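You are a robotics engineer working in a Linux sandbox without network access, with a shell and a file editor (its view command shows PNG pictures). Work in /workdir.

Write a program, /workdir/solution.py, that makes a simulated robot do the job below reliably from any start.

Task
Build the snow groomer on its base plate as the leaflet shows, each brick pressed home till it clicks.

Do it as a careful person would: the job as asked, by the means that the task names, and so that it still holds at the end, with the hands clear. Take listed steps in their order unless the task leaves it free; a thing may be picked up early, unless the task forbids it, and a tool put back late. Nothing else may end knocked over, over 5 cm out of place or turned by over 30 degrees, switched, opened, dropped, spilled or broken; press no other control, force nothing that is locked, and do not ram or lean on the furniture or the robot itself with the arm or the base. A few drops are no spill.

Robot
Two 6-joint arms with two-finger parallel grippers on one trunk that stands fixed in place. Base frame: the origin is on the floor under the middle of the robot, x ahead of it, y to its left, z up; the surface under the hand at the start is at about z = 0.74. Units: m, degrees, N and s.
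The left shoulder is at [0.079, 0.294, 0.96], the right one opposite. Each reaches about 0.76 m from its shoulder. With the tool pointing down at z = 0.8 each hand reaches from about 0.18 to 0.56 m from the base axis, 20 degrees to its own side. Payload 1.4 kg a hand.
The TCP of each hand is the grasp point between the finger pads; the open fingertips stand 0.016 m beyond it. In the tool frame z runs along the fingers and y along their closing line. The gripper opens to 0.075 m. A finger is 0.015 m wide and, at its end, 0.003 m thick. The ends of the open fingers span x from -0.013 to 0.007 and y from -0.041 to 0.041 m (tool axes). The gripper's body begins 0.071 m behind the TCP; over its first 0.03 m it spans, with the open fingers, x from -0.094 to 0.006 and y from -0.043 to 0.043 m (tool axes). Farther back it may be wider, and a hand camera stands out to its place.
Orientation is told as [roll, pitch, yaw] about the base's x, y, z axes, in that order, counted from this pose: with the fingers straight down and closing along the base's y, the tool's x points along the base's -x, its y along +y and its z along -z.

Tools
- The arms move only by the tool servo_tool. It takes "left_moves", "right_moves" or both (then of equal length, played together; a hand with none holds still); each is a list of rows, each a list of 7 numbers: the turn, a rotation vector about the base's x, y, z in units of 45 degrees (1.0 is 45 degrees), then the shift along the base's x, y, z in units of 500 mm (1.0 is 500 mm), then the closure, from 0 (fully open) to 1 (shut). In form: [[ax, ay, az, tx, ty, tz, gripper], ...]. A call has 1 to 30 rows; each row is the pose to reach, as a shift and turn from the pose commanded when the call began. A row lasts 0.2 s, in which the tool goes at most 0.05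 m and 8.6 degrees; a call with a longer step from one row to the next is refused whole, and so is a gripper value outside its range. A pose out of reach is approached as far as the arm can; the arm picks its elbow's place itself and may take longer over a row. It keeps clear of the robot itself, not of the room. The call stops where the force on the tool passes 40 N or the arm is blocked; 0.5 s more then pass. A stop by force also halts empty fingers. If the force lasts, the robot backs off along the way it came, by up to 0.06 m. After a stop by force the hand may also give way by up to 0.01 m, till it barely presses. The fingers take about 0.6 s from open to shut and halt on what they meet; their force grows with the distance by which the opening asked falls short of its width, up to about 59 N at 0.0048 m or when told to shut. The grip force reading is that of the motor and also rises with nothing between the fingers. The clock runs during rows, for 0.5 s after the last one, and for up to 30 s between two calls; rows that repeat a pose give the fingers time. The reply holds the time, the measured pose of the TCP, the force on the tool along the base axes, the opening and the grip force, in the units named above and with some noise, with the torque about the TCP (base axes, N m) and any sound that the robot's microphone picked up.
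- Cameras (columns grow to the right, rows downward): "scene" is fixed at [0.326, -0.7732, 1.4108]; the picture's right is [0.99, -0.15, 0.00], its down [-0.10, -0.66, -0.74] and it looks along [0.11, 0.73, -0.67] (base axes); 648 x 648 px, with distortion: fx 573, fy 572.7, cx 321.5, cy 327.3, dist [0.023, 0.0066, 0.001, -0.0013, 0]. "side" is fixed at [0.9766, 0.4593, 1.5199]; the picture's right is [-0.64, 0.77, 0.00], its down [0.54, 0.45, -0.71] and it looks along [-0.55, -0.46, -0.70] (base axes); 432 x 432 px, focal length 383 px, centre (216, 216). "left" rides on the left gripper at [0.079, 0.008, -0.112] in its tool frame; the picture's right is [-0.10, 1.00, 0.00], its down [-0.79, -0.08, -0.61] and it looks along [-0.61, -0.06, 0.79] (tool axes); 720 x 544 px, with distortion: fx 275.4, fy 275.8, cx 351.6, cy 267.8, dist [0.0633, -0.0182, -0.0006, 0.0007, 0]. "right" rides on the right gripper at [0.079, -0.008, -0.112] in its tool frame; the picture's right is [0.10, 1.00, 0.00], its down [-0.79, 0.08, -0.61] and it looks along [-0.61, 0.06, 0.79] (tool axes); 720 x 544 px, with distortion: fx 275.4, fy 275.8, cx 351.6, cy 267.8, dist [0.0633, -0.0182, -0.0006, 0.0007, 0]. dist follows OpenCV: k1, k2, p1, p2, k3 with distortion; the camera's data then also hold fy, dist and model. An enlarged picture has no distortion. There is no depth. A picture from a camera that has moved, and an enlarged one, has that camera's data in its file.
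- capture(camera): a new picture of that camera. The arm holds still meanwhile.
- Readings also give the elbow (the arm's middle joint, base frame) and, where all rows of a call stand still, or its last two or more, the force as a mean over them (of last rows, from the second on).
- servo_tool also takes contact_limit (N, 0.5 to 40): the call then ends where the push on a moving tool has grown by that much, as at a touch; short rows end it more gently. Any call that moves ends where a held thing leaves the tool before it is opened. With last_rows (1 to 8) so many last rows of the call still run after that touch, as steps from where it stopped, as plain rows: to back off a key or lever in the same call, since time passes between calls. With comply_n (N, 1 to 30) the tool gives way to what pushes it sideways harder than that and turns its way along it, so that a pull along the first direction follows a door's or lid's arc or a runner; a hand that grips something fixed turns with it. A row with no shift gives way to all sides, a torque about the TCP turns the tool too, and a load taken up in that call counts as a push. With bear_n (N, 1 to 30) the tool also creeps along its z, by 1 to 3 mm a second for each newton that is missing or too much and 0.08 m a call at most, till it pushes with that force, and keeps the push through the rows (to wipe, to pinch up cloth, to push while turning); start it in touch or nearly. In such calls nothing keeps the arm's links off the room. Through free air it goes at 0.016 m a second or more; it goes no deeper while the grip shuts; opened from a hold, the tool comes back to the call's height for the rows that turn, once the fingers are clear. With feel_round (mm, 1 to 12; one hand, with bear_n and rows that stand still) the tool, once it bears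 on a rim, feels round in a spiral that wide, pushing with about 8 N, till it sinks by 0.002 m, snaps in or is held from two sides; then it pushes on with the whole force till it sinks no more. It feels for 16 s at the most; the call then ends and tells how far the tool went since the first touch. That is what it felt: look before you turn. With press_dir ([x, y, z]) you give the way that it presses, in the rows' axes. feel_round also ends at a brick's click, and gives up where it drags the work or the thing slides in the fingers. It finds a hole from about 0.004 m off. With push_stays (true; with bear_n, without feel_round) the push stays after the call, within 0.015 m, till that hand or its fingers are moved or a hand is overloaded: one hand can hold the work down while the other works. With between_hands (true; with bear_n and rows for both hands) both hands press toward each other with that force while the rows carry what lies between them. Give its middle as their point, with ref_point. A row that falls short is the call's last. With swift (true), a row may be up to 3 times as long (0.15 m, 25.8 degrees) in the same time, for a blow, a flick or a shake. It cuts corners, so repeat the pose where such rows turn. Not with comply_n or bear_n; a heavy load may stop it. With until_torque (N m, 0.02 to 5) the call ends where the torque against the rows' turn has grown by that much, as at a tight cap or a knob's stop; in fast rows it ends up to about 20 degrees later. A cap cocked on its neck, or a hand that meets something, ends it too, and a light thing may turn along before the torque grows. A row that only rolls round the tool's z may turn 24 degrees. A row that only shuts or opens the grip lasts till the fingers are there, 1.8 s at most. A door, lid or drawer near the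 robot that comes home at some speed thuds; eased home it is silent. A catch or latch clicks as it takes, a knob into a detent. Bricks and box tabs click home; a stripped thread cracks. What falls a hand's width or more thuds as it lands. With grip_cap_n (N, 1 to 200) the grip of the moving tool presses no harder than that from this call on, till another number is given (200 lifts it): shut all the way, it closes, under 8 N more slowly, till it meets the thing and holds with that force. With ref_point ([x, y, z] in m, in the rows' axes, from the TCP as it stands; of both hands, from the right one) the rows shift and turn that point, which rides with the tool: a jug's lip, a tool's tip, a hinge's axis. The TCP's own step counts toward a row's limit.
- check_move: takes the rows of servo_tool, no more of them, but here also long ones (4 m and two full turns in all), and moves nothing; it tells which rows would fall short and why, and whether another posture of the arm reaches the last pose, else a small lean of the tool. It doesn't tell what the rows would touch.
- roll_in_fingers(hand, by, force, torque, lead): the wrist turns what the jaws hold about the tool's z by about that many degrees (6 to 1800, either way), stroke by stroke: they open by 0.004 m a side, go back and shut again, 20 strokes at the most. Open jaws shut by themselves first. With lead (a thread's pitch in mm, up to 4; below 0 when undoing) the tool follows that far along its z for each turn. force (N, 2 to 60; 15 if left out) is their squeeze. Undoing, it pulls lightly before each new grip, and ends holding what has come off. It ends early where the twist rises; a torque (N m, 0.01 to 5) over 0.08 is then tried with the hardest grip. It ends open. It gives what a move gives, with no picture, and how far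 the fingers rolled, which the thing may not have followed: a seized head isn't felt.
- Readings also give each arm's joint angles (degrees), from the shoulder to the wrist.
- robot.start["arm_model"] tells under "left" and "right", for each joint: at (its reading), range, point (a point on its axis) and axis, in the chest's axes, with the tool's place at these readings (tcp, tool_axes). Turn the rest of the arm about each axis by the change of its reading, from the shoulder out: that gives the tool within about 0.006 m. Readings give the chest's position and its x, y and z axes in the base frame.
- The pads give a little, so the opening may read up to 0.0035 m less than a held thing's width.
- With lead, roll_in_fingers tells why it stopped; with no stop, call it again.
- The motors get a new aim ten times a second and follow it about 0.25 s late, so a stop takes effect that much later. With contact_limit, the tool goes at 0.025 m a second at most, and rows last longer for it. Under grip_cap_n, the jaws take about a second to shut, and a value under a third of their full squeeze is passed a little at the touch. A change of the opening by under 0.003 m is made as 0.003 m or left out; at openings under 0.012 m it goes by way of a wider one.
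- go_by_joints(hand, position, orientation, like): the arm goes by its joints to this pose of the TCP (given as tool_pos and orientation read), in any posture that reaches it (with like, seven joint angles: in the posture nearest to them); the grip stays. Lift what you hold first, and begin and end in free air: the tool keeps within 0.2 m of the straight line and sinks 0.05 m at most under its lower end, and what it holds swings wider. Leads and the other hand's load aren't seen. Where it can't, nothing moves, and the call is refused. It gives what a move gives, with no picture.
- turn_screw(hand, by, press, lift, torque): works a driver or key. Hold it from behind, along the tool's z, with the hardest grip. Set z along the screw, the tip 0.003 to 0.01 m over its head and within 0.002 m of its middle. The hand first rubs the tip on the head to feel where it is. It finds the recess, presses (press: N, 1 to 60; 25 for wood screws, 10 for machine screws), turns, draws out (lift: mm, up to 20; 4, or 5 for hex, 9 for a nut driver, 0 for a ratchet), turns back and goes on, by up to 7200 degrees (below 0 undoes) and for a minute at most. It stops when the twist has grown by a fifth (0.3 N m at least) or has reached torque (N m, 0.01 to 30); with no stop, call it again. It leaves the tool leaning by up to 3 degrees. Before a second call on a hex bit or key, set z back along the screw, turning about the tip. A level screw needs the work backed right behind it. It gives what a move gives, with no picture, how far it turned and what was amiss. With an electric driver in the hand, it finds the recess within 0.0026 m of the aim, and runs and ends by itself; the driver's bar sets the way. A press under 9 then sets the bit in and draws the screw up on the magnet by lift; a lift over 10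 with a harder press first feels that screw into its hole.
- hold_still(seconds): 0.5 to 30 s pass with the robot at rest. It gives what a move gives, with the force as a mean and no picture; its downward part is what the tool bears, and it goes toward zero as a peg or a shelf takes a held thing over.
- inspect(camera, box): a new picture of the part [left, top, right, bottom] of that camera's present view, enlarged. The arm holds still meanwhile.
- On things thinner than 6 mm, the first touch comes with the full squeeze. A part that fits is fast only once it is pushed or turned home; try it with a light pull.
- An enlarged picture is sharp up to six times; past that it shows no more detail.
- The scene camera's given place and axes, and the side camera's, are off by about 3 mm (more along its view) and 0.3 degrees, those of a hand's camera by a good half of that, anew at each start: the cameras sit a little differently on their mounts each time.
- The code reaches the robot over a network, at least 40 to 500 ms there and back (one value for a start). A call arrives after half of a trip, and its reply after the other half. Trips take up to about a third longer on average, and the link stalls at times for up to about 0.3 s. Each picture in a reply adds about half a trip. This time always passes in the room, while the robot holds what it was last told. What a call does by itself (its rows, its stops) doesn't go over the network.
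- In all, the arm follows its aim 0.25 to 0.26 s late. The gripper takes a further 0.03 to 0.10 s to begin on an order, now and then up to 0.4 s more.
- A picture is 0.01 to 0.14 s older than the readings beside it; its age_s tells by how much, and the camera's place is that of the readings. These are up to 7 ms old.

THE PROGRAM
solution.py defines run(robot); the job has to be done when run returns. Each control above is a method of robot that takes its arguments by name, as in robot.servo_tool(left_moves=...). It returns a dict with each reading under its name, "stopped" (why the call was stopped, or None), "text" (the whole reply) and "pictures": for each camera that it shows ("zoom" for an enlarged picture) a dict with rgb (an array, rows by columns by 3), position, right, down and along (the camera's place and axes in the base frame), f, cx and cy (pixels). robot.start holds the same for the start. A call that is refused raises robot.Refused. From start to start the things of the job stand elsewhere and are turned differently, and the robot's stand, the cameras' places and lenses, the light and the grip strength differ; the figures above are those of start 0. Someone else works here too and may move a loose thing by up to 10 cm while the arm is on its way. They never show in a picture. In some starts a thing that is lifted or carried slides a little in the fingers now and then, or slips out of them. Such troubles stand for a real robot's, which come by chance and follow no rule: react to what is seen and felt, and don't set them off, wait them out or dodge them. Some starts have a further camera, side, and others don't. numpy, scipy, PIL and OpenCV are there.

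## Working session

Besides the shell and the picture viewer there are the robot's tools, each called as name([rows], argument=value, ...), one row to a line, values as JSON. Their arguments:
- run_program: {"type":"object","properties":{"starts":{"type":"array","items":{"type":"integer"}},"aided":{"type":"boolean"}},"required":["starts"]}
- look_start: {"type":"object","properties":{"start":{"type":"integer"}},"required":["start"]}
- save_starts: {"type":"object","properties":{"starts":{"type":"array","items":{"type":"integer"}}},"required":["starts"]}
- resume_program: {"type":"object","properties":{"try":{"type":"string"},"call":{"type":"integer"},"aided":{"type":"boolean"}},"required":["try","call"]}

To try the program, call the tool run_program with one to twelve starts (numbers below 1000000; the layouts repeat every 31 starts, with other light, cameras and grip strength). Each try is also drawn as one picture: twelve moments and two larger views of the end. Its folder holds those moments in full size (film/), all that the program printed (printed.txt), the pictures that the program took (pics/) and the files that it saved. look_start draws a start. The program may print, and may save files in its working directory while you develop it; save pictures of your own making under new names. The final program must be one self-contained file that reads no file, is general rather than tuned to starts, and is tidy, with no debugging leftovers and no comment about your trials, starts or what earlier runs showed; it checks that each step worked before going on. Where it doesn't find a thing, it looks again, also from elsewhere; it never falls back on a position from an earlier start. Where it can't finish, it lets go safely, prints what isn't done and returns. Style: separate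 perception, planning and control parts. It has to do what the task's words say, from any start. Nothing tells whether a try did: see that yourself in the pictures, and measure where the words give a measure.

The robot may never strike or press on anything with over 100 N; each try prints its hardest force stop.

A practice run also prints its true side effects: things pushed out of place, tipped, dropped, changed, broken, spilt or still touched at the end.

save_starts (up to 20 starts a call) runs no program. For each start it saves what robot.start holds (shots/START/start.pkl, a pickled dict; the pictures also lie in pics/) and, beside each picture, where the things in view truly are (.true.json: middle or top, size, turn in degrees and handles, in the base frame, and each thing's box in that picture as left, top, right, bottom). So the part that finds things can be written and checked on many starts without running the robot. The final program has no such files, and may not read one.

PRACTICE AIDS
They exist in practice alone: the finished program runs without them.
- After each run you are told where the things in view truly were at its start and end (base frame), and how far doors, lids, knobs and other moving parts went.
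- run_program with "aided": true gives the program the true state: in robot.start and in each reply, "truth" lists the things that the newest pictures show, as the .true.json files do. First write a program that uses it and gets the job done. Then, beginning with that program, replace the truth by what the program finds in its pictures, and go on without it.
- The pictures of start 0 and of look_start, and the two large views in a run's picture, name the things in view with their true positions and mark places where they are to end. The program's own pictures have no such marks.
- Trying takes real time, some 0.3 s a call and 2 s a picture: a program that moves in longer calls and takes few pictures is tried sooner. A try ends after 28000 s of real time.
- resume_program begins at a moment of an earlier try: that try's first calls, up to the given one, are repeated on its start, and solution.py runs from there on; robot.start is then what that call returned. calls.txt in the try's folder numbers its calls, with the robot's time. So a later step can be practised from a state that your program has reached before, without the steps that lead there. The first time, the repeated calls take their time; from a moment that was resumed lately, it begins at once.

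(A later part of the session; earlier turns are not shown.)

```bash
cd /workdir; cat src/a_geometry.py src/b_bricks.py
```

```text
"""Builds the snow groomer of the leaflet on its base plate."""
import functools
import itertools
from dataclasses import dataclass, field, replace

import cv2
import numpy as np
from scipy.optimize import least_squares, linear_sum_assignment
from scipy.spatial import ConvexHull
from scipy.spatial.transform import Rotation

# ======================================================================================
# Geometry
# ======================================================================================

UP = np.array([0.0, 0.0, 1.0])
NO_POINTS = np.zeros((0, 3))
TOOL_DOWN = np.diag([-1.0, 1.0, -1.0])


def unit(v):
    return v / np.maximum(np.linalg.norm(v, axis=-1, keepdims=True), 1e-12)


def wrap(angle, period=2 * np.pi):
    return (angle + period / 2) % period - period / 2


def frame(position=(0, 0, 0), rotation=None):
    pose = np.eye(4)
    pose[:3, 3] = position
    if rotation is not None:
        pose[:3, :3] = rotation
    return pose


def turn(vector):
    return cv2.Rodrigues(np.asarray(vector, float))[0]


def rotvec(rotation):
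    return Rotation.from_matrix(rotation[:3, :3]).as_rotvec()


def twist(v):
    """The pose with shift v[:3] and rotation vector v[3:6]."""
    return frame(v[:3], turn(v[3:6]))


def twists(rows):
    poses = np.tile(np.eye(4), (len(rows), 1, 1))
    poses[:, :3, :3], poses[:, :3, 3] = Rotation.from_rotvec(rows[:, 3:]).as_matrix(), rows[:, :3]
    return poses


def untwist(pose):
    return np.r_[pose[:3, 3], rotvec(pose)]


def upright(x, y, z, yaw):
    return frame((x, y, z), turn(UP * yaw))


def yaw_of(pose):
    return np.arctan2(pose[1, 0] - pose[0, 1], pose[0, 0] + pose[1, 1])


def tilt_of(pose):
    return np.arccos(np.clip(pose[2, 2], -1, 1))


def inv(pose):
    return frame(-pose[:3, :3].T @ pose[:3, 3], pose[:3, :3].T)


def apply(pose, points):
    return np.asarray(points) @ pose[:3, :3].T + pose[:3, 3]


def shifted(pose, shift):
    """One pose or a stack of them, moved along the base's axes."""
    return pose + frame(shift) - np.eye(4)


def raised(pose, height):
    return shifted(pose, UP * height)


def turned(pose, vector, pivot):
    """The pose turned about an axis through the pivot."""
    return frame(pivot) @ frame(rotation=turn(vector)) @ frame(-pivot) @ pose


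def between(a, b, share):
    return frame(a[:3, 3] + share * (b - a)[:3, 3], turn(share * rotvec(b[:3, :3] @ a[:3, :3].T)) @ a[:3, :3])


def tool_rotation(heading, tilt):
    """The fingers close across the heading and point along it by the tilt; the camera is behind them."""
    return turn(UP * heading) @ turn([0, -tilt, 0]) @ TOOL_DOWN


def gap(a, b):
    """Distance and angle between two poses."""
    return np.linalg.norm(a[:3, 3] - b[:3, 3]), np.linalg.norm(rotvec(a[:3, :3] @ b[:3, :3].T))


class Kinematics:
    """One arm's joints, from the arm model in the start readings. Angles are in radians."""

    def __init__(self, model, chest):
        used = [i for i, axis in enumerate(model["axis"]) if np.any(axis)]
        self.used = used
        self.at = np.radians(model["at"])[used]
        self.low, self.high = np.radians(model["range"])[used].T
        self.points = np.array(model["point"])[used] + chest
        self.axes = unit(np.array(model["axis"], float)[used])
        left, _, right = np.linalg.svd(np.array(model["tool_axes"]).T)
        self.tool = frame(np.array(model["tcp"]) + chest, left @ right)
        base, shoulder, elbow, wrist, roll = self.points[:5]
        self.base = base[:2]
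        self.shoulder = np.array([np.linalg.norm(shoulder[:2] - base[:2]), shoulder[2]])
        self.upper, self.fore = np.linalg.norm(elbow - shoulder), np.linalg.norm(wrist - elbow)
        centre = roll + self.axes[4] * ((wrist - roll) @ self.axes[4])
        self.drop = np.linalg.norm(centre - wrist)
        self.centre = apply(inv(self.tool), centre)
        self.signs = np.array([self.axes[0, 2], 1, 1, 1,
                               np.sign(self.axes[4, :2] @ (shoulder - base)[:2]),
                               np.sign(self.axes[5] @ self.tool[:3, 2])])
        self.zero = np.zeros(6)
        self.zero = self.at - self.inverse(self.tool)

    def forward(self, q):
        pose = np.eye(4)
        for point, axis, angle in zip(self.points, self.axes, q - self.at):
            rotation = turn(axis * angle)
            pose = pose @ frame(point - rotation @ point, rotation)
        return pose @ self.tool

    def inverse(self, pose):
        """Joint angles (elbow up) for one pose or a stack of them; NaN where out of reach."""
        x, z = pose[..., :3, 0], pose[..., :3, 2]
        centre = pose[..., :3, :3] @ self.centre + pose[..., :3, 3]
        out = centre[..., :2] - self.base
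        azimuth = np.arctan2(out[..., 1], out[..., 0])
        radial = np.stack([np.cos(azimuth), np.sin(azimuth), 0 * azimuth], -1)
        normal = np.cross(UP, radial)
        pitch = np.arctan2((z * radial).sum(-1), z[..., 2]) % (2 * np.pi)
        roll = np.arcsin(np.clip((z * normal).sum(-1), -1, 1))
        back = unit(np.cross(normal, z))
        spin = np.arctan2((np.cross(back, x) * z).sum(-1), (back * x).sum(-1))
        r = np.linalg.norm(out, axis=-1) - self.drop * np.sin(pitch) - self.shoulder[0]
        h = centre[..., 2] - self.drop * np.cos(pitch) - self.shoulder[1]
        cosine = (r * r + h * h - self.upper ** 2 - self.fore ** 2) / (2 * self.upper * self.fore)
        bend = np.arccos(np.where(abs(cosine) <= 1, cosine, np.nan))
        lean = np.arctan2(r, h) - np.arctan2(self.fore * np.sin(bend), self.upper + self.fore * np.cos(bend))
        return np.stack([azimuth, lean, bend, pitch - lean - bend, roll, spin], -1) * self.signs + self.zero


# ======================================================================================
# The bricks, the leaflet and the hand
# ======================================================================================

PITCH, BRICK, THIN = 0.016, 0.0192, 0.0064
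STUD_HEIGHT, STUD_RADIUS, STUD_BORE = 0.0042, 0.00463, 0.00292
PLAY = 0.00025      # a side stands this far inside its grid line, and its lower edge as far up
LIP = 0.0069        # height of the low side of a slope


def hull_planes(points):
    return ConvexHull(points).equations


def line_samples(a, b, step):
    count = max(2, int(np.linalg.norm(b - a) / step))
    share = (np.arange(count)[:, None] + 0.5) / count
    return a + share * (b - a), np.tile(unit(b - a), (count, 1))


def ring_samples(centres, radius, count):
    a = 2 * np.pi * (np.arange(count) + 0.5) / count
    ring, along = np.c_[np.cos(a), np.sin(a), 0 * a], np.c_[-np.sin(a), np.cos(a), 0 * a]
    return (np.asarray(centres)[:, None] + radius * ring).reshape(-1, 3), np.tile(along, (len(centres), 1))


class Shape:
    """A kind of brick. Its origin is the middle of its underside; a slope falls toward +x."""

    def __init__(self, name, colour, nx, ny, height=BRICK, form="box"):
        self.name, self.colour, self.height, self.form = name, colour, height, form
        self.half = np.array([nx, ny]) * PITCH / 2 - PLAY
        self.radius = self.half[0] if form == "round" else np.linalg.norm(self.half)
        self.period = 2 * np.pi if form == "slope" else np.pi / 2 if nx == ny else np.pi
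        if form == "round" and nx == 1:
            self.period = np.pi / 6
        self.turns = np.array([upright(0, 0, 0, a) for a in np.arange(0, 2 * np.pi - 0.01, self.period)])
        self.studs = np.array([[(i - (nx - 1) / 2) * PITCH, (j - (ny - 1) / 2) * PITCH, height]
                               for i in range(1 if form == "slope" else nx) for j in range(ny)])
        hx, hy = self.half
        if form == "round":
            self.corners = ring_samples([[0, 0, PLAY], [0, 0, height]], hx, 24)[0]
            body = [ring_samples([[0, 0, z]], hx, 16 * nx + 12) for z in (PLAY, height)]
        else:
            section = [(-hx, PLAY), (hx, PLAY), (hx, height), (-hx, height)]
            if form == "slope":
                section[2:3] = [(hx, LIP), (0, height)]
            ends = np.array([[[x, y, z] for x, z in section] for y in (-hy, hy)])
            self.corners = ends.reshape(-1, 3)
            edges = list(zip(*ends)) + [(end[i - 1], end[i]) for end in ends for i in range(len(end))]
            body = [line_samples(a, b, 0.002) for a, b in edges]
        self.planes = hull_planes(self.corners)
        tops = self.studs + UP * STUD_HEIGHT
        rings = [ring_samples(tops, STUD_RADIUS, 12), ring_samples(tops, STUD_BORE, 12),
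                 ring_samples(self.studs, STUD_RADIUS, 12)]
        self.points = np.vstack([p for p, _ in body + rings])
        self.tangents = np.vstack([t for _, t in body + rings])
        self.on_body = np.arange(len(self.points)) < sum(len(p) for p, _ in body)
        self.outline = np.vstack([self.corners, ring_samples(tops, STUD_RADIUS, 8)[0]])

    def __repr__(self):
        return self.name


BASE_PLATE = Shape("base plate", "blue", 12, 8, THIN)
GREY_2X4 = Shape("grey 2x4 brick", "grey", 2, 4)
BLACK_2X4 = Shape("black 2x4 brick", "black", 2, 4)
WHITE_2X4 = Shape("white 2x4 brick", "white", 2, 4)
RED_2X6 = Shape("red 2x6 brick", "red", 2, 6)
RED_PLATE = Shape("red 2x4 plate", "red", 2, 4, THIN)
YELLOW_1X2 = Shape("yellow 1x2 brick", "yellow", 1, 2)
YELLOW_SLOPE = Shape("yellow 2x4 slope", "yellow", 2, 4, form="slope")
RED_SLOPE = Shape("red 2x4 slope", "red", 2, 4, form="slope")
BLACK_SLOPE = Shape("black 2x2 slope", "black", 2, 2, form="slope")
GREY_ROUND = Shape("grey round brick", "grey", 1, 1, form="round")
ORANGE_ROUND = Shape("orange round brick", "orange", 2, 2, form="round")


@dataclass(eq=False)
class Seat:
    """Where the leaflet puts a brick: its middle in studs from the plate's corner stud."""
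    step: int
    shape: Shape
    u: float
    v: float
    level: float
    turned: float = 0

    @property
    def pose(self):
        return upright((self.u - 5.5) * PITCH, (self.v - 3.5) * PITCH, THIN + self.level * BRICK,
                       np.radians(self.turned))


LEAFLET = [
    Seat(2, GREY_2X4, 0.5, 3.5, 0), Seat(2, YELLOW_SLOPE, 10.5, 3.5, 0),
    Seat(3, BLACK_SLOPE, 7.5, 1.5, 0), Seat(3, BLACK_SLOPE, 7.5, 5.5, 0),
    Seat(4, BLACK_2X4, 4.5, 1.5, 0, 90), Seat(4, BLACK_2X4, 4.5, 5.5, 0, 90),
    Seat(5, YELLOW_1X2, 7, 1.5, 1), Seat(5, YELLOW_1X2, 7, 5.5, 1), Seat(5, RED_2X6, 5.5, 3.5, 1),
    Seat(6, RED_2X6, 3.5, 3.5, 1),
    Seat(7, WHITE_2X4, 5.5, 3.5, 2),
    Seat(8, RED_PLATE, 5.5, 3.5, 3), Seat(8, RED_SLOPE, 3.5, 3.5, 2, 180),
    Seat(9, GREY_ROUND, 4, 2, 3), Seat(9, ORANGE_ROUND, 5.5, 3.5, 3 + THIN / BRICK),
]

TABLE = 0.74        # about; the true height is measured
OPEN = 0.075
TIP = 0.016         # the fingertips' place along the tool's z
FINGER_POINT = np.array([0.0071, 0.0, 0.0138])       # between the fingers' corners that stand out in their camera
# Sections of a finger, from its tip up: z, least x, greatest x, thickness (tool frame).
FINGER = np.array([[TIP, -0.0055, 0.007, 0.0025], [-0.012, -0.030, 0.007, 0.0067],
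                   [-0.033, -0.052, 0.008, 0.016], [-0.060, -0.097, 0.009, 0.028]])


def box_points(low, high, step=1.0):
    axes = [np.linspace(a, b, int((b - a) / step) + 2) for a, b in zip(low, high)]
    return np.array(list(itertools.product(*axes)))


# The gripper's body, the wrist motor, the camera's arm and the camera (tool frame).
HAND = np.vstack([box_points((-0.097, -0.055, -0.1), (0.009, 0.055, -0.06), 0.041),
                  box_points((-0.135, -0.03, -0.2), (-0.07, 0.03, -0.14)),
                  box_points((0.0, -0.008, -0.131), (0.075, 0.008, -0.13), 0.02),
                  apply(frame((0.086, 0, -0.122), turn([0, -0.66, 0])),
                        box_points((-0.011, -0.019, -0.011), (0.011, 0.019, 0.011), 0.02))])


def hand_blocks(opening, grown):
    """Corner points of the convex pieces of the hand that its own camera sees."""
    fingers = [np.array([[x, side * (opening / 2 + y), z + grown] for z, x0, x1, thick in FINGER[i:i + 2]
                         for x in (x0 - grown, x1 + grown) for y in (-grown / 2, thick + grown)])
               for side in (-1, 1) for i in range(len(FINGER) - 1)]
    return fingers + [box_points((-0.097, -0.06, -0.12), (0.009 + grown, 0.06, -0.06 + grown))]


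@functools.lru_cache(None)
def hand_points(narrowest, widest):
    """Points on the hand while the fingers move between two openings."""
    points = []
    for z in TIP - np.array([0, 3, 6, 10, 14, 19, 25, 32, 40, 50, 62]) / 1000:
        x0, x1, thick = (np.interp(-z, -FINGER[:, 0], FINGER[:, i]) for i in (1, 2, 3))
        points += [[x, side * y, z] for x in np.linspace(x0, x1, 3 + int((x1 - x0) / 0.02))
                   for y in (narrowest / 2, widest / 2 + thick) for side in (-1, 1)]
    return np.vstack([points, HAND])
```

```bash
cd /workdir; cat src/c_vision.py
```

```text
# ======================================================================================
# Perception: fitting known shapes to pictures
# ======================================================================================

def camera_pose(picture):
    left, _, right = np.linalg.svd(np.c_[picture["right"], picture["down"], picture["along"]])
    return frame(picture["position"], left @ right)


class View:
    """An undistorted picture. `pose` is the camera's place in the frame that things are given in."""

    def __init__(self, picture):
        self.rgb = np.asarray(picture["rgb"], np.uint8)
        self.f = np.array([picture["f"], picture.get("fy", picture["f"])], float)
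        self.c = np.array([picture["cx"], picture["cy"]], float)
        self.size = np.array(self.rgb.shape[1::-1])
        self.valid = np.ones(self.rgb.shape[:2], np.uint8)
        if np.any(picture.get("dist", 0)):
            matrix = np.array([[self.f[0], 0, self.c[0]], [0, self.f[1], self.c[1]], [0, 0, 1]])
            maps = cv2.initUndistortRectifyMap(matrix, np.array(picture["dist"], float), None, matrix,
                                               tuple(self.size), cv2.CV_32FC1)
            self.rgb = cv2.remap(self.rgb, *maps, cv2.INTER_CUBIC, borderMode=cv2.BORDER_REPLICATE)
            self.valid = cv2.remap(self.valid, *maps, cv2.INTER_NEAREST)
        self.pose = self.told = camera_pose(picture)
        self.log = cv2.GaussianBlur(np.log(self.rgb.astype(np.float32) + 12), (0, 0), 0.8)
        self.blockers = []      # convex things that ride with the camera, as planes in its frame
        self.hand_mask = np.zeros(self.valid.shape, bool)
        self.leeway = np.array([0.03, 0.03, 0.01, 0.02, 0.02, 0.2])     # how far off things may seem in it
        self._fields = {}

    @property
    def eye(self):
        return self.pose[:3, 3]

    def pixels(self, local):
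        return local[..., :2] / np.maximum(local[..., 2:], 1e-3) * self.f + self.c

    def project(self, points):
        return self.pixels(apply(inv(self.pose), points))

    def onto_level(self, pixels, z):
        rays = np.concatenate([(pixels - self.c) / self.f, np.ones_like(pixels[..., :1])], -1) @ self.pose[:3, :3].T
        return self.eye + rays * (z - self.eye[2]) / np.minimum(rays[..., 2:], -1e-6)

    def inside(self, pixels, border=3):
        return ((pixels >= border) & (pixels < self.size - 1 - border)).all(-1)

    def at(self, image, pixels):
        column, row = np.moveaxis(np.clip(pixels + 0.5, 0, self.size - 1).astype(int), -1, 0)
        return image[row, column]

    def scale(self, point):
        """Pixels to a metre at that point."""
        return self.f[0] / max(apply(inv(self.pose), point)[2], 0.03)

    def edge_field(self, blur):
        """Edge directions as doubled-angle vectors of length up to 1, whatever the contrast."""
        blur = 2 ** (round(2 * np.log2(max(blur, 0.5))) / 2)
        if not self._fields:
            gx, gy = cv2.Sobel(self.log, -1, 1, 0) / 8, cv2.Sobel(self.log, -1, 0, 1) / 8
            power = (gx * gx + gy * gy).sum(2)
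            weight = 1 / (power + 0.015 ** 2 + 3 * np.median(power))
            self._fields[0] = np.dstack([(gx * gx - gy * gy).sum(2) * weight, 2 * (gx * gy).sum(2) * weight])
        if blur not in self._fields:
            doubled = cv2.GaussianBlur(self._fields[0], (0, 0), blur) * max(1, blur / 1.5) ** 0.7
            doubled[[0, -1]] = doubled[:, [0, -1]] = 0
            self._fields[blur] = doubled
        return self._fields[blur]


def behind_planes(planes, points, eye):
    """Which points a convex body hides from the eye."""
    height = points @ planes[:, :3].T + planes[:, 3] + 0.00005
    rate = (eye - points) @ planes[:, :3].T
    rate[abs(rate) < 1e-9] = 1e-9
    reach = -height / rate
    enter = np.where(rate < 0, reach, 0).max(1).clip(0)
    return enter < np.where(rate > 0, reach, 1).min(1).clip(None, 1)


def behind_studs(studs, points, eye):
    """Which points the studs on one top face hide from the eye."""
    hidden = np.zeros(len(points), bool)
    ray = eye - points
    rise = np.where(abs(ray[:, 2]) < 1e-9, 1e-9, ray[:, 2])
    ends = np.sort((studs[0, 2] + np.array([0, STUD_HEIGHT - 0.0001]) - points[:, 2:]) / rise[:, None]).clip(0, 1)
    low = np.flatnonzero(ends[:, 1] > ends[:, 0])
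    flat, offset = ray[low, None, :2], studs[None, :, :2] - points[low, None, :2]
    share = ((offset * flat).sum(2) / ((flat * flat).sum(2) + 1e-12)).clip(ends[low, :1], ends[low, 1:])
    hidden[low] = (((offset - share[..., None] * flat) ** 2).sum(2) < (STUD_RADIUS - 0.0002) ** 2).any(1)
    return hidden


def hidden_by(view, points, others):
    """Which points lie behind the other things, given as (shape, pose), or behind the hand."""
    hidden = np.zeros(len(points), bool)
    for shape, pose in others:
        local, eye = apply(inv(pose), points), apply(inv(pose), view.eye)
        hidden |= behind_planes(shape.planes, local, eye) | behind_studs(shape.studs, local, eye)
    local = apply(inv(view.pose), points)
    for planes in view.blockers:
        hidden |= behind_planes(planes, local, np.zeros(3))
    return hidden


class Edges:
    """The edge points of a rigid group of shapes that show in a view when it stands near `pose`."""

    def __init__(self, view, parts, pose, others=(), border=3):
        points, tangents, on_body, owner = [], [], [], []
        for index, (shape, place) in enumerate(parts):
            p, t, b = shape.points, shape.tangents, shape.on_body
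            if shape.form == "round":
                eye = apply(inv(pose @ place), view.eye)
                side = unit(np.cross(UP, eye)) * shape.radius * 1.01
                for foot in (side, -side):
                    more, along = line_samples(foot, foot + UP * shape.height, 0.0015)
                    p, t, b = np.r_[p, more], np.r_[t, along], np.r_[b, np.ones(len(more), bool)]
            points.append(apply(place, p))
            tangents.append(t @ place[:3, :3].T)
            on_body.append(b)
            owner.append(np.full(len(p), index))
        points, tangents, on_body, owner = map(np.concatenate, (points, tangents, on_body, owner))
        world = apply(pose, points)
        seen = view.inside(view.project(world), border)
        seen[seen] = ~hidden_by(view, world[seen], [(s, pose @ p) for s, p in parts] + list(others))
        self.view = view
        self.points, self.tangents, self.on_body, self.owner = points[seen], tangents[seen], on_body[seen], owner[seen]

    def __len__(self):
        return len(self.points)

    def _project(self, poses, pick=slice(None)):
        """Pixels and unit normals of the points, and the points in the camera's frame."""
        to_camera = inv(self.view.pose) @ poses
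        rotation = np.swapaxes(to_camera[..., :3, :3], -1, -2)
        local = self.points[pick] @ rotation + to_camera[..., None, :3, 3]
        along = self.tangents[pick] @ rotation
        along = unit(along[..., :2] * local[..., 2:] - local[..., :2] * along[..., 2:])
        return self.view.pixels(local), along[..., ::-1] * [-1, 1], local

    def agreement(self, poses, blur=1.0, pick=slice(None)):
        """For each point, how well the picture's edge direction agrees with it (-1 to 1)."""
        pixels, normal, _ = self._project(poses, pick)
        doubled = self.view.at(self.view.edge_field(blur), pixels)
        nx, ny = normal[..., 0], normal[..., 1]
        return doubled[..., 0] * (nx * nx - ny * ny) + doubled[..., 1] * 2 * nx * ny

    def score(self, poses, blur=1.0, most=None):
        """Mean agreement for one pose or a stack; outlines and studs count alike."""
        poses = np.asarray(poses)
        if poses.ndim == 3 and len(poses) > 1000:
            return np.concatenate([self.score(poses[i:i + 1000], blur, most) for i in range(0, len(poses), 1000)])
        total = np.zeros(poses.shape[:-2])
        for group in (np.flatnonzero(self.on_body), np.flatnonzero(~self.on_body)):
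            if most and len(group) > most // 2:
                group = np.random.default_rng(0).choice(group, most // 2, replace=False)
            if len(group):
                total = total + self.agreement(poses, blur, group).sum(-1) / max(len(group), 12) / 2
        return total

    def slopes(self, pose):
        """How far each edge moves across itself in the picture by a twist of the pose."""
        _, normal, local = self._project(pose)
        flat = normal * self.view.f / local[:, 2:]
        by_shift = np.c_[flat, -(flat * local[:, :2]).sum(1) / local[:, 2]] @ (inv(self.view.pose) @ pose)[:3, :3]
        return np.c_[by_shift, np.cross(self.points, by_shift)]

    def equations(self, pose, reach):
        """The slopes, the offsets to the strongest edges within `reach` pixels, and their weights."""
        pixels, normal, _ = self._project(pose)
        steps = np.arange(-reach - 1, reach + 1.01, 0.5)
        probe = (pixels[:, None] + normal[:, None] * steps[:, None]).astype(np.float32)
        profile = cv2.remap(self.view.log, probe[..., 0], probe[..., 1], cv2.INTER_CUBIC,
                            borderMode=cv2.BORDER_REPLICATE)
        slope = np.linalg.norm(profile[:, 2:] - profile[:, :-2], axis=2)
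        middle = slope[:, 1:-1]
        peaks = (middle >= slope[:, :-2]) & (middle > slope[:, 2:])
        merit = peaks * np.sqrt(middle) * np.exp(-0.5 * (steps[2:-2] / reach) ** 2)
        best, rows = merit.argmax(1), np.arange(len(self))
        a, b, c = slope[rows, best], slope[rows, best + 1], slope[rows, best + 2]
        offset = steps[2:-2][best] + (0.25 * (a - c) / np.minimum(a - 2 * b + c, -1e-9)).clip(-0.25, 0.25)
        weight = peaks[rows, best] * b * b / (b * b + 0.04 ** 2)
        return self.slopes(pose), offset, weight

    def climb(self, pose, leeway, size):
        """Moves the pose uphill on the blurred score, which reaches about `size` pixels, past the nearest edges."""
        slopes, random = self.slopes(pose), np.random.default_rng(0)
        spread = np.linalg.cholesky(np.linalg.inv(slopes.T @ slopes / len(self) / size ** 2 + np.diag(1 / np.square(leeway))))
        moved = np.zeros(6)
        for share in (1, 1, 1, 0.7, 0.7, 0.5, 0.5, 0.35):
            steps = random.normal(size=(50, 6)) @ spread.T * share * 0.45
            tries = moved + np.r_[steps, -steps]
            merit = self.score(pose @ twists(tries), 0.7 * size * share, most=400) - 0.004 * ((tries / leeway) ** 2).sum(1)
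            moved = tries[np.argsort(-merit)[:10]].mean(0)
        return pose @ twist(moved)


def refine(views, parts, pose, leeway, others=(), reaches=(4, 3, 2, 1.5, 1.5), prior=None):
    """Moves the pose till the edges fit; `leeway` holds six standard deviations in its own axes."""
    prior, stiffness = pose if prior is None else prior, np.diag(1 / np.square(leeway))
    edges = [e for e in (Edges(view, parts, pose, others) for view in views) if len(e) > 5]
    for reach in reaches if edges else ():
        slopes, offset, weight = map(np.concatenate, zip(*(e.equations(pose, reach) for e in edges)))
        pull, step = stiffness @ untwist(inv(pose) @ prior), np.zeros(6)
        for width in (reach, reach / 2, reach / 3):
            weighted = slopes.T * (weight / (1 + ((offset - slopes @ step) / width) ** 2) ** 2)
            step = np.linalg.solve(weighted @ slopes + stiffness, weighted @ offset + pull)
        pose = pose @ twist(step)
    return pose


def match(view, parts, pose, others=()):
    edges = Edges(view, parts, pose, others)
    return float(edges.score(pose)) if len(edges) else 0.0


def pose_grid(pose, spans, steps):
    """All poses within the spans (three shifts, three turns, own axes) round a pose."""
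    axes = [np.arange(-int(span / step + 0.5), int(span / step + 0.5) + 1) * step if span else [0.0]
            for span, step in zip(spans, steps)]
    return pose @ twists(np.stack(np.meshgrid(*axes, indexing="ij"), -1).reshape(-1, 6))


def search(view, parts, pose, spans, leeway, others=(), step=0.0015, tries=4):
    """The best-fitting pose within the spans round a guess, and its score."""
    edges = Edges(view, parts, pose, others)
    if len(edges) < 10:
        return pose, 0.0
    extent = max(np.sqrt(edges.points.var(0).sum()) * 1.2, 0.008)
    grid = pose_grid(pose, spans, [step] * 3 + [step / extent] * 3)
    blur = 0.55 * step * view.scale(pose[:3, 3])
    scores = edges.score(grid, blur, most=300)
    found = []
    for _ in range(tries):
        best = grid[scores.argmax()]
        start = edges.climb(best, leeway, max(2.0, 2 * blur))
        fitted = refine([view], parts, start, leeway, others, (max(2.5, blur), 2.5, 2, 1.5, 1.5), best)
        found.append((fitted, match(view, parts, fitted, others)))
        apart = np.linalg.norm(grid[:, :3, 3] - best[:3, 3], axis=1) + extent * np.linalg.norm(
            grid[:, :3, :3] - best[:3, :3], axis=(1, 2)) / np.sqrt(2)
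        scores[apart < 2.5 * step] = -np.inf
        if not np.isfinite(scores.max()):
            break
    return max(found, key=lambda f: f[1])


def alone(shape):
    return [(shape, np.eye(4))]


FREE = np.array([0.01, 0.01, 0.01, 0.1, 0.1, 0.1])
ON_TABLE = np.array([0.01, 0.01, 0.002, 0.005, 0.005, 0.2])
```

```bash
cd /workdir; cat src/d_survey.py src/e_calib.py
```

```text
# ======================================================================================
# Perception: finding things by their colour against the mat
# ======================================================================================

WORK_AREA = np.array([[0.15, -0.85], [0.95, 0.85]])     # least and greatest x and y that are looked at


def in_work_area(points):
    return ((points[..., :2] > WORK_AREA[0]) & (points[..., :2] < WORK_AREA[1])).all(-1)


def silhouette(view, points, grow=0):
    mask = np.zeros(view.valid.shape, np.uint8)
    if (apply(inv(view.pose), points)[:, 2] > 0.02).all():
        hull = cv2.convexHull(np.round(view.project(points)).astype(np.int32))
        cv2.fillConvexPoly(mask, hull, 1)
        if grow:
            cv2.polylines(mask, [hull], True, 1, 2 * int(np.ceil(grow)))
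    return mask > 0


def morph(mask, operation, size):
    kernel = cv2.getStructuringElement(cv2.MORPH_ELLIPSE, (int(size) | 1,) * 2)
    return cv2.morphologyEx(mask.astype(np.uint8), operation, kernel) > 0


def regions(mask):
    """The connected parts of a mask, largest first."""
    count, labels, stats, _ = cv2.connectedComponentsWithStats(mask.astype(np.uint8))
    return [labels == i for i in sorted(range(1, count), key=lambda i: -stats[i, 4])[:60] if stats[i, 4] >= 8]


def pixels_of(mask):
    return np.argwhere(mask)[:, ::-1].astype(float)


class Colours:
    """Sorts the pixels of a view by their tint, measured against the green of the mat."""

    def __init__(self, view, table, like=None):
        red, green, blue = np.moveaxis(view.log, 2, 0)
        tint, self.level = np.dstack([red - green, blue - green]), view.log.mean(2)
        grid = np.stack(np.meshgrid(*map(np.arange, view.size)), -1).astype(float)
        self.ground = view.onto_level(grid, table)
        self.open = (view.valid > 0) & in_work_area(self.ground) & ~view.hand_mask
        green = self.open & (tint[..., 0] < -0.03) & (abs(tint[..., 1] + 0.33) < 0.2) & (self.level > 3.8)
        if green.sum() > 5000:
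            self.mat_tint, self.mat_level = np.median(tint[green], axis=0), np.median(self.level[green])
        else:
            self.mat_tint, self.mat_level = (like.mat_tint, like.mat_level) if like else ((-0.14, -0.29), 4.8)
        a, b = np.moveaxis(tint - self.mat_tint, 2, 0)
        self.mat = self.open & (np.hypot(a, 0.8 * b) < 0.1) & (self.level > self.mat_level - 0.9)
        rest = self.open & ~self.mat
        self.kinds = {"blue": rest & (b - a > 0.27) & (a < 0.04), "red": rest & (a > 0.42) & (b > -0.2 * a),
                      "warm": rest & (a > 0.15) & (b < -0.2 * a - 0.1)}
        self.kinds["plain"] = rest & ~np.any(list(self.kinds.values()), axis=0)


def fit_outline(view, shape, pose, mask):
    """Moves the pose till the shape's silhouette has the extent of the mask in all directions."""
    angles = np.arange(32) * np.pi / 16
    ways = np.array([np.cos(angles), np.sin(angles)])
    extent = (pixels_of(mask) @ ways).max(0) - 0.6      # blur spreads a patch
    per_mm = view.scale(pose[:3, 3]) / 1000

    def misfit(x):
        drawn = (view.project(apply(pose @ twist(x), shape.outline)) @ ways).max(0)
        return np.r_[(drawn - extent) / per_mm, x / view.leeway]

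    return pose @ twist(least_squares(misfit, np.zeros(6), x_scale=view.leeway, loss="cauchy", f_scale=2.5).x)


def fit_model(view, parts, guesses, others=(), span=0.006):
    """The pose and score of the plate with what is built on it; the studs repeat, so their neighbours are tried."""
    fits = [search(view, parts, pose, [span, span, 0, 0, 0, 4 * span], FREE, others, step=0.002, tries=2) for pose in guesses]
    fits.sort(key=lambda fit: -fit[1])
    for u, v in itertools.product((-1, 0, 1), repeat=2):
        if span > 0.004 and (u or v):
            moved = refine([view], parts, fits[0][0] @ frame((u * PITCH, v * PITCH, 0)), FREE, others)
            fits.append((moved, match(view, parts, moved, others)))
    return max(fits, key=lambda fit: fit[1])


def plate_guesses(view, colours, table, bridge):
    """Poses of the plate that the blue patches of a view suggest; gaps of `bridge` pixels don't part a patch."""
    blue = morph(colours.kinds["blue"], cv2.MORPH_OPEN, 3)
    for patch in regions(morph(blue, cv2.MORPH_CLOSE, bridge))[:4]:
        ground = view.onto_level(pixels_of(patch), table + THIN)
        centre, sides, angle = cv2.minAreaRect(ground[:, :2].astype(np.float32))
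        if 0.13 < max(sides) < 0.29 and 0.08 < min(sides) < 0.2:
            guess = upright(*centre, table, np.radians(angle + 90 * (sides[0] < sides[1])))
            yield fit_outline(view, BASE_PLATE, guess, patch)


def find_plate(camera, wide, world):
    """The pose of the plate that a wide view shows and the enlarged view that it was fitted in, or None."""
    colours, bridge = Colours(wide, world.table), 25 if world.built else 7
    for guess in plate_guesses(wide, colours, world.table, bridge):
        view = camera.look(apply(guess, BASE_PLATE.corners * 1.25), 160)
        close = plate_guesses(view, Colours(view, world.table, colours), world.table, bridge * view.f[0] / wide.f[0])
        guess = next(close, guess)
        ends = guess @ BASE_PLATE.turns
        if not world.built:
            ends = [min(ends, key=lambda end: 0 if world.plate is None else gap(end, world.plate)[1])]
        pose, score = max((fit_model(view, world.model(), [end]) for end in ends), key=lambda fit: fit[1])
        if score > 0.6:
            return pose, view


KINDS = {"red": "red", "yellow": "warm", "orange": "warm", "black": "plain", "grey": "plain", "white": "plain"}
SHADES = {"black": -0.9, "grey": 0.3, "white": 0.72}       # log brightness of a top against the mat's


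@dataclass(eq=False)
class Find:
    """A brick seen in a view; `shade` tells black, grey and white ones of one shape apart."""
    shape: Shape
    pose: np.ndarray
    score: float
    shade: float


def covered(view, things, grow):
    """The pixels on which these things, given as (shape, pose), show."""
    mask = np.zeros(view.valid.shape, bool)
    for shape, pose in things:
        mask |= silhouette(view, apply(pose, shape.outline), grow * view.scale(pose[:3, 3]))
    return mask


def patches(view, colours, known, grow):
    """The patches on the mat that the known things don't account for, as (kind of colour, mask)."""
    taken, found = covered(view, known, grow), []
    calm = colours.mat | taken | view.hand_mask
    for kind in ("red", "warm", "plain"):
        for patch in regions(morph(colours.kinds[kind] & ~taken, cv2.MORPH_OPEN, 3)):
            ground = colours.ground[patch]
            per_mm = view.scale(ground.mean(0)) / 1000
            ring = morph(patch, cv2.MORPH_DILATE, 9 + 8 * per_mm) & ~morph(patch, cv2.MORPH_DILATE, 5)
            thick = cv2.distanceTransform(patch.astype(np.uint8), cv2.DIST_L2, 3).max() + 0.5
            if (80 < patch.sum() / per_mm ** 2 < 16000 and thick / per_mm > 3.5 and np.ptp(ground, axis=0).max() < 0.3
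                    and colours.mat[ring].mean() > 0.25 and calm[ring].mean() > 0.4):
                found.append((kind, patch))
    return found


def shade_of(view, colours, shape, pose):
    """How bright the brick's top is against the mat round it."""
    top = silhouette(view, apply(pose, shape.corners[shape.corners[:, 2] > shape.height - 0.001] * [0.9, 0.95, 1]))
    ring = silhouette(view, apply(pose, shape.outline), 0.02 * view.scale(pose[:3, 3])) & colours.mat
    ground = np.percentile(colours.level[ring], 70) if ring.any() else colours.mat_level
    return np.percentile(colours.level[top], 55) - ground if top.any() else 0.0


def shades_in(view, bricks, table):
    """The shades of those bricks that a wide view shows whole, by brick."""
    colours, shades = Colours(view, table), {}
    for brick in bricks:
        pixels = view.project(apply(brick.pose, brick.shape.corners))
        if view.inside(pixels, 8).all() and view.at(colours.open, pixels).all():
            pose, score = search(view, alone(brick.shape), brick.pose, [0.014, 0.014, 0, 0, 0, 0], NEARBY, step=0.002, tries=2)
            if score > 0.35 and not is_gone(view, colours, brick.shape, pose):
                shades[brick] = shade_of(view, colours, brick.shape, pose)
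    return shades


def fit_patch(view, colours, patch, shapes, table, others):
    """The brick, of these shapes and standing on the table, that fits a patch best."""
    ground = view.onto_level(pixels_of(patch), table + BRICK / 2)
    middle, extent = ground.mean(0), np.linalg.norm(ground - ground.mean(0), axis=1).max()
    finds = []
    for shape in shapes:
        guess = upright(*view.onto_level(pixels_of(patch).mean(0), table + shape.height / 2)[:2], table, 0)
        span = np.clip(extent - shape.radius, 0.008, 0.03)
        whirl = 0 if len(shape.studs) == 1 else shape.period / 2
        pose, score = search(view, alone(shape), guess, [span, span, 0, 0, 0, whirl], ON_TABLE, others, step=0.002)
        mask = silhouette(view, apply(pose, shape.corners)) & colours.open
        if mask.any():
            score += 0.3 * (mask[patch].mean() - 1) - 0.8 * colours.mat[mask].mean()
            finds.append(Find(shape, pose, score, shade_of(view, colours, shape, pose)))
    return max(finds, key=lambda find: find.score, default=None)


def build_of(shape):
    return (KINDS[shape.colour], shape.form, shape.height, *shape.half)


def alike(a, b):
    """Whether two shapes differ in nothing but their shade."""
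    return build_of(a) == build_of(b)


def is_gone(view, colours, shape, pose):
    """Whether a view shows bare mat where the brick should be."""
    mask = silhouette(view, apply(pose, shape.corners))
    return mask.sum() > 20 and colours.mat[mask].mean() > 0.8


def find_bricks(camera, wide, colours, world, wanted):
    """The missing bricks that show in a wide view at places that are `wanted`; each is looked at closely."""
    shapes = world.missing()
    spots = [wide.onto_level(pixels_of(patch), world.table + BRICK / 2)
             for kind, patch in patches(wide, colours, world.things(), 0.009)
             if any(KINDS[shape.colour] == kind for shape in shapes) and wide.inside(pixels_of(patch), 2).all()]
    spots = sorted((spot for spot in spots if wanted(spot.mean(0))), key=lambda spot: np.linalg.norm(spot[0] - wide.eye))
    finds = []
    while spots:
        view = camera.look(spots[0], wide.scale(spots[0][0]) * 0.33)
        shown = [spot is spots[0] or view.inside(view.project(spot), 12).all() for spot in spots]
        middles = np.array([spot.mean(0) for spot, seen in zip(spots, shown) if seen])
        spots = [spot for spot, seen in zip(spots, shown) if not seen]
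        close, tried = Colours(view, world.table, colours), np.zeros(view.valid.shape, bool)
        for _ in range(3):
            known = world.things() + [(find.shape, find.pose) for find in finds]
            for kind, patch in patches(view, close, known, 0.004):
                middle = view.onto_level(pixels_of(patch).mean(0), world.table + BRICK / 2)
                if tried[patch].mean() < 0.9 and np.linalg.norm(middles - middle, axis=1).min() < 0.05:
                    fitting = {build_of(shape): shape for shape in shapes if KINDS[shape.colour] == kind}.values()
                    find = fit_patch(view, close, patch, fitting, world.table, known)
                    if find and find.score > 0.5:
                        finds.append(find)
                    else:
                        tried |= patch
    return finds


NEARBY = np.array([0.01, 0.01, 0.004, 0.015, 0.015, 0.2])
IN_FINGERS = np.array([0.002, 0.002, 0.002, 0.02, 0.02, 0.02])


def fit_near(view, shape, pose, span, others):
    """The pose and score of a brick that is thought to lie within `span` of this pose."""
    whirl = 0 if len(shape.studs) == 1 else min(0.2, 15 * span)
    return search(view, alone(shape), pose, [span, span, 0, 0, 0, whirl], NEARBY, others)


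def fit_held(view, shape, held, sure):
    """The pose in the tool's frame and the score of a brick in the fingers; `sure` is the score that it last had."""
    pose = refine([view], alone(shape), view.tool @ held, IN_FINGERS)
    fits = [(pose, match(view, alone(shape), pose))]
    edges = Edges(view, alone(shape), pose)
    if fits[0][1] < sure - 0.08 and len(edges) > 10:
        grid = pose_grid(view.tool, [0.01, 0.003, 0.01, 0, 0.35, 0], [0.0015, 0.0015, 0.0015, 1, 0.07, 1]) @ held
        for index in np.argsort(-edges.score(grid, 0.0008 * view.scale(pose[:3, 3]), most=200))[:12:3]:
            pose = refine([view], alone(shape), grid[index], 2 * IN_FINGERS, reaches=(7, 5, 3, 2, 1.5, 1.5))
            fits.append((pose, match(view, alone(shape), pose)))
    pose, score = max(fits, key=lambda fit: fit[1])
    return inv(view.tool) @ pose, score


def find_stray(view, shape, last, world):
    """The brick that fell from this pose, or None."""
    things, finds = world.things(), []
    for drop in np.arange(0, last[2, 3] - world.table + 0.003, 0.006):
        pose, score = search(view, alone(shape), raised(last, -drop), [0.02, 0.02, 0, 0, 0, 0.3], FREE, things, step=0.002)
        finds.append(Find(shape, pose, score, 0))
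    return max((find for find in finds if find.score > 0.55), key=lambda find: find.score, default=None)


# ======================================================================================
# Perception: where the hands truly are
# ======================================================================================

class ArmModel:
    """How a hand and its camera differ from the motor readings: joint offsets, sag and camera mount."""

    SPREAD = np.r_[np.radians([1.5, 2, 2.5, 3.5, 2.5, 2.5]), np.radians([1.5, 1.5, 1.5]), [0.0025] * 3, [0.003] * 3]

    def __init__(self, kinematics, mount):
        self.kinematics, self.mount, self.base = kinematics, mount, kinematics.base
        self.values = np.zeros(len(self.SPREAD))
        self.leeway = np.array([0.05, 0.05, 0.03, 0.1, 0.1, 0.2])
        self.tips = None        # the middle between the fingertips in the camera's frame

    def offsets(self, q, values=None):
        """True joint angles less read ones."""
        values = self.values if values is None else values
        upper, fore, hand = np.moveaxis(np.sin(np.cumsum((q - self.kinematics.zero)[..., 1:4], -1)), -1, 0)
        sag = np.stack([0 * hand, upper + 0.6 * fore - 1.2, fore - 0.9, hand, 0 * hand, 0 * hand], -1)
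        return values[:6] + sag * np.r_[0, values[6:9], 0, 0]

    def correction(self, q, values=None):
        """Takes the read tool pose at these joint angles to the true one."""
        return self.kinematics.forward(q + self.offsets(q, values)) @ inv(self.kinematics.forward(q))

    def true_mount(self, values=None):
        return self.mount @ twist((self.values if values is None else values)[9:])

    def joints(self, pose):
        """The readings that go with a true pose or a stack of them; NaN where out of reach."""
        true = self.kinematics.inverse(pose)
        return true - self.offsets(true - self.offsets(true))

    def margin(self, pose):
        """How far, in degrees, the pose is from a joint's end or a stretched elbow."""
        q, low = self.joints(pose), self.kinematics.low.copy()
        low[2] = self.kinematics.zero[2] + np.radians(12) + max(0, -self.values[2])
        return np.nan_to_num(np.degrees(np.minimum(q - low, self.kinematics.high - q).min(-1)), nan=-90.0)


def finger_corner(view, guess):
    """The pixel of a finger's corner, or None unless it stands out as a dark wedge against plain ground."""
    grey = cv2.getRectSubPix(view.rgb.mean(2).astype(np.float32), (41, 41), tuple(guess))
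    patch = cv2.resize(grey, None, fx=5, fy=5, interpolation=cv2.INTER_CUBIC)
    finger, ground = np.percentile(patch[150:], 10), np.median(patch[:100])
    dark = regions(patch < (finger + ground) / 2)
    if not dark or ground < 1.5 * finger:
        return None
    column, row = pixels_of(dark[0]).T
    corner = np.array([column[row < row.min() + 12].mean(), row.min()])
    distance = np.linalg.norm(np.stack(np.meshgrid(*[np.arange(205)] * 2), -1) - corner, axis=2)
    around = patch[(distance < 35) & ~morph(dark[0], cv2.MORPH_DILATE, 21)]
    if abs(corner - 102).max() > 50 or not 0.24 < dark[0][distance < 35].mean() < 0.36:
        return None
    return guess + (corner - 102) / 5 if np.percentile(around, 97) < 1.35 * np.percentile(around, 3) else None


def find_fingertips(views, mount, opening):
    """The middle between the open fingers' corners in the camera's frame, or None."""
    lens, across, rays = views[0], np.array([0, (opening + FINGER[0, 3]) / 2, 0]), []
    for side in (-1, 1):
        guess = lens.pixels(apply(inv(mount), FINGER_POINT + side * across))
        corners = [c for c in (finger_corner(view, guess) for view in views) if c is not None]
        if not corners:
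            return None
        rays.append(np.r_[(np.median(corners, axis=0) - lens.c) / lens.f, 1])
    depths = np.linalg.lstsq(np.c_[-rays[0], rays[1]], 2 * across @ mount[:3, :3], rcond=None)[0]
    middle = depths @ rays / 2
    return middle if np.linalg.norm(apply(mount, middle) - FINGER_POINT) < 0.012 else None


@dataclass
class Sighting:
    """The base plate's pose in a hand camera's frame, with the arm's readings at that moment."""
    model: ArmModel
    q: np.ndarray
    read: np.ndarray
    plate: np.ndarray

    def seen(self, values=None):
        return self.model.correction(self.q, values) @ self.read @ self.model.true_mount(values) @ self.plate


def scatter(sightings, plate):
    """How far from that pose the worst quarter of the sightings put the plate."""
    return np.percentile([gap(s.seen(), plate)[0] for s in sightings], 75)


def calibrate(sightings):
    """Fits the arms' errors so that all sightings show one level plate, and returns its pose."""
    arms = list(dict.fromkeys(s.model for s in sightings))

    def unpack(x):
        return upright(*x[:4]), dict(zip(arms, x[4:].reshape(len(arms), -1)))

    def misfit(x):
        plate, values = unpack(x)
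        terms = [v / ArmModel.SPREAD for v in values.values()] + [[(plate[2, 3] - TABLE) / 0.01]]
        for s in sightings:
            shift = 0.0007 + 0.002 * np.linalg.norm(s.plate[:3, 3])
            terms.append(untwist(inv(plate) @ s.seen(values[s.model])) / np.r_[[shift] * 3, [0.004] * 3])
            terms.append((s.model.correction(s.q, values[s.model]) @ s.read - s.read)[:3, 3] / 0.02)
        for arm in arms:
            if arm.tips is not None:
                terms.append((apply(arm.true_mount(values[arm]), arm.tips) - FINGER_POINT) / 0.0002)
        return np.concatenate(terms)

    guess = sightings[0].seen()
    start = np.concatenate([[*guess[:2, 3], TABLE, yaw_of(guess)]] + [arm.values for arm in arms])
    plate, values = unpack(least_squares(misfit, start, x_scale=0.003, loss="soft_l1", f_scale=2.0, max_nfev=25).x)
    for arm in arms:
        arm.values = values[arm]
    return plate
```

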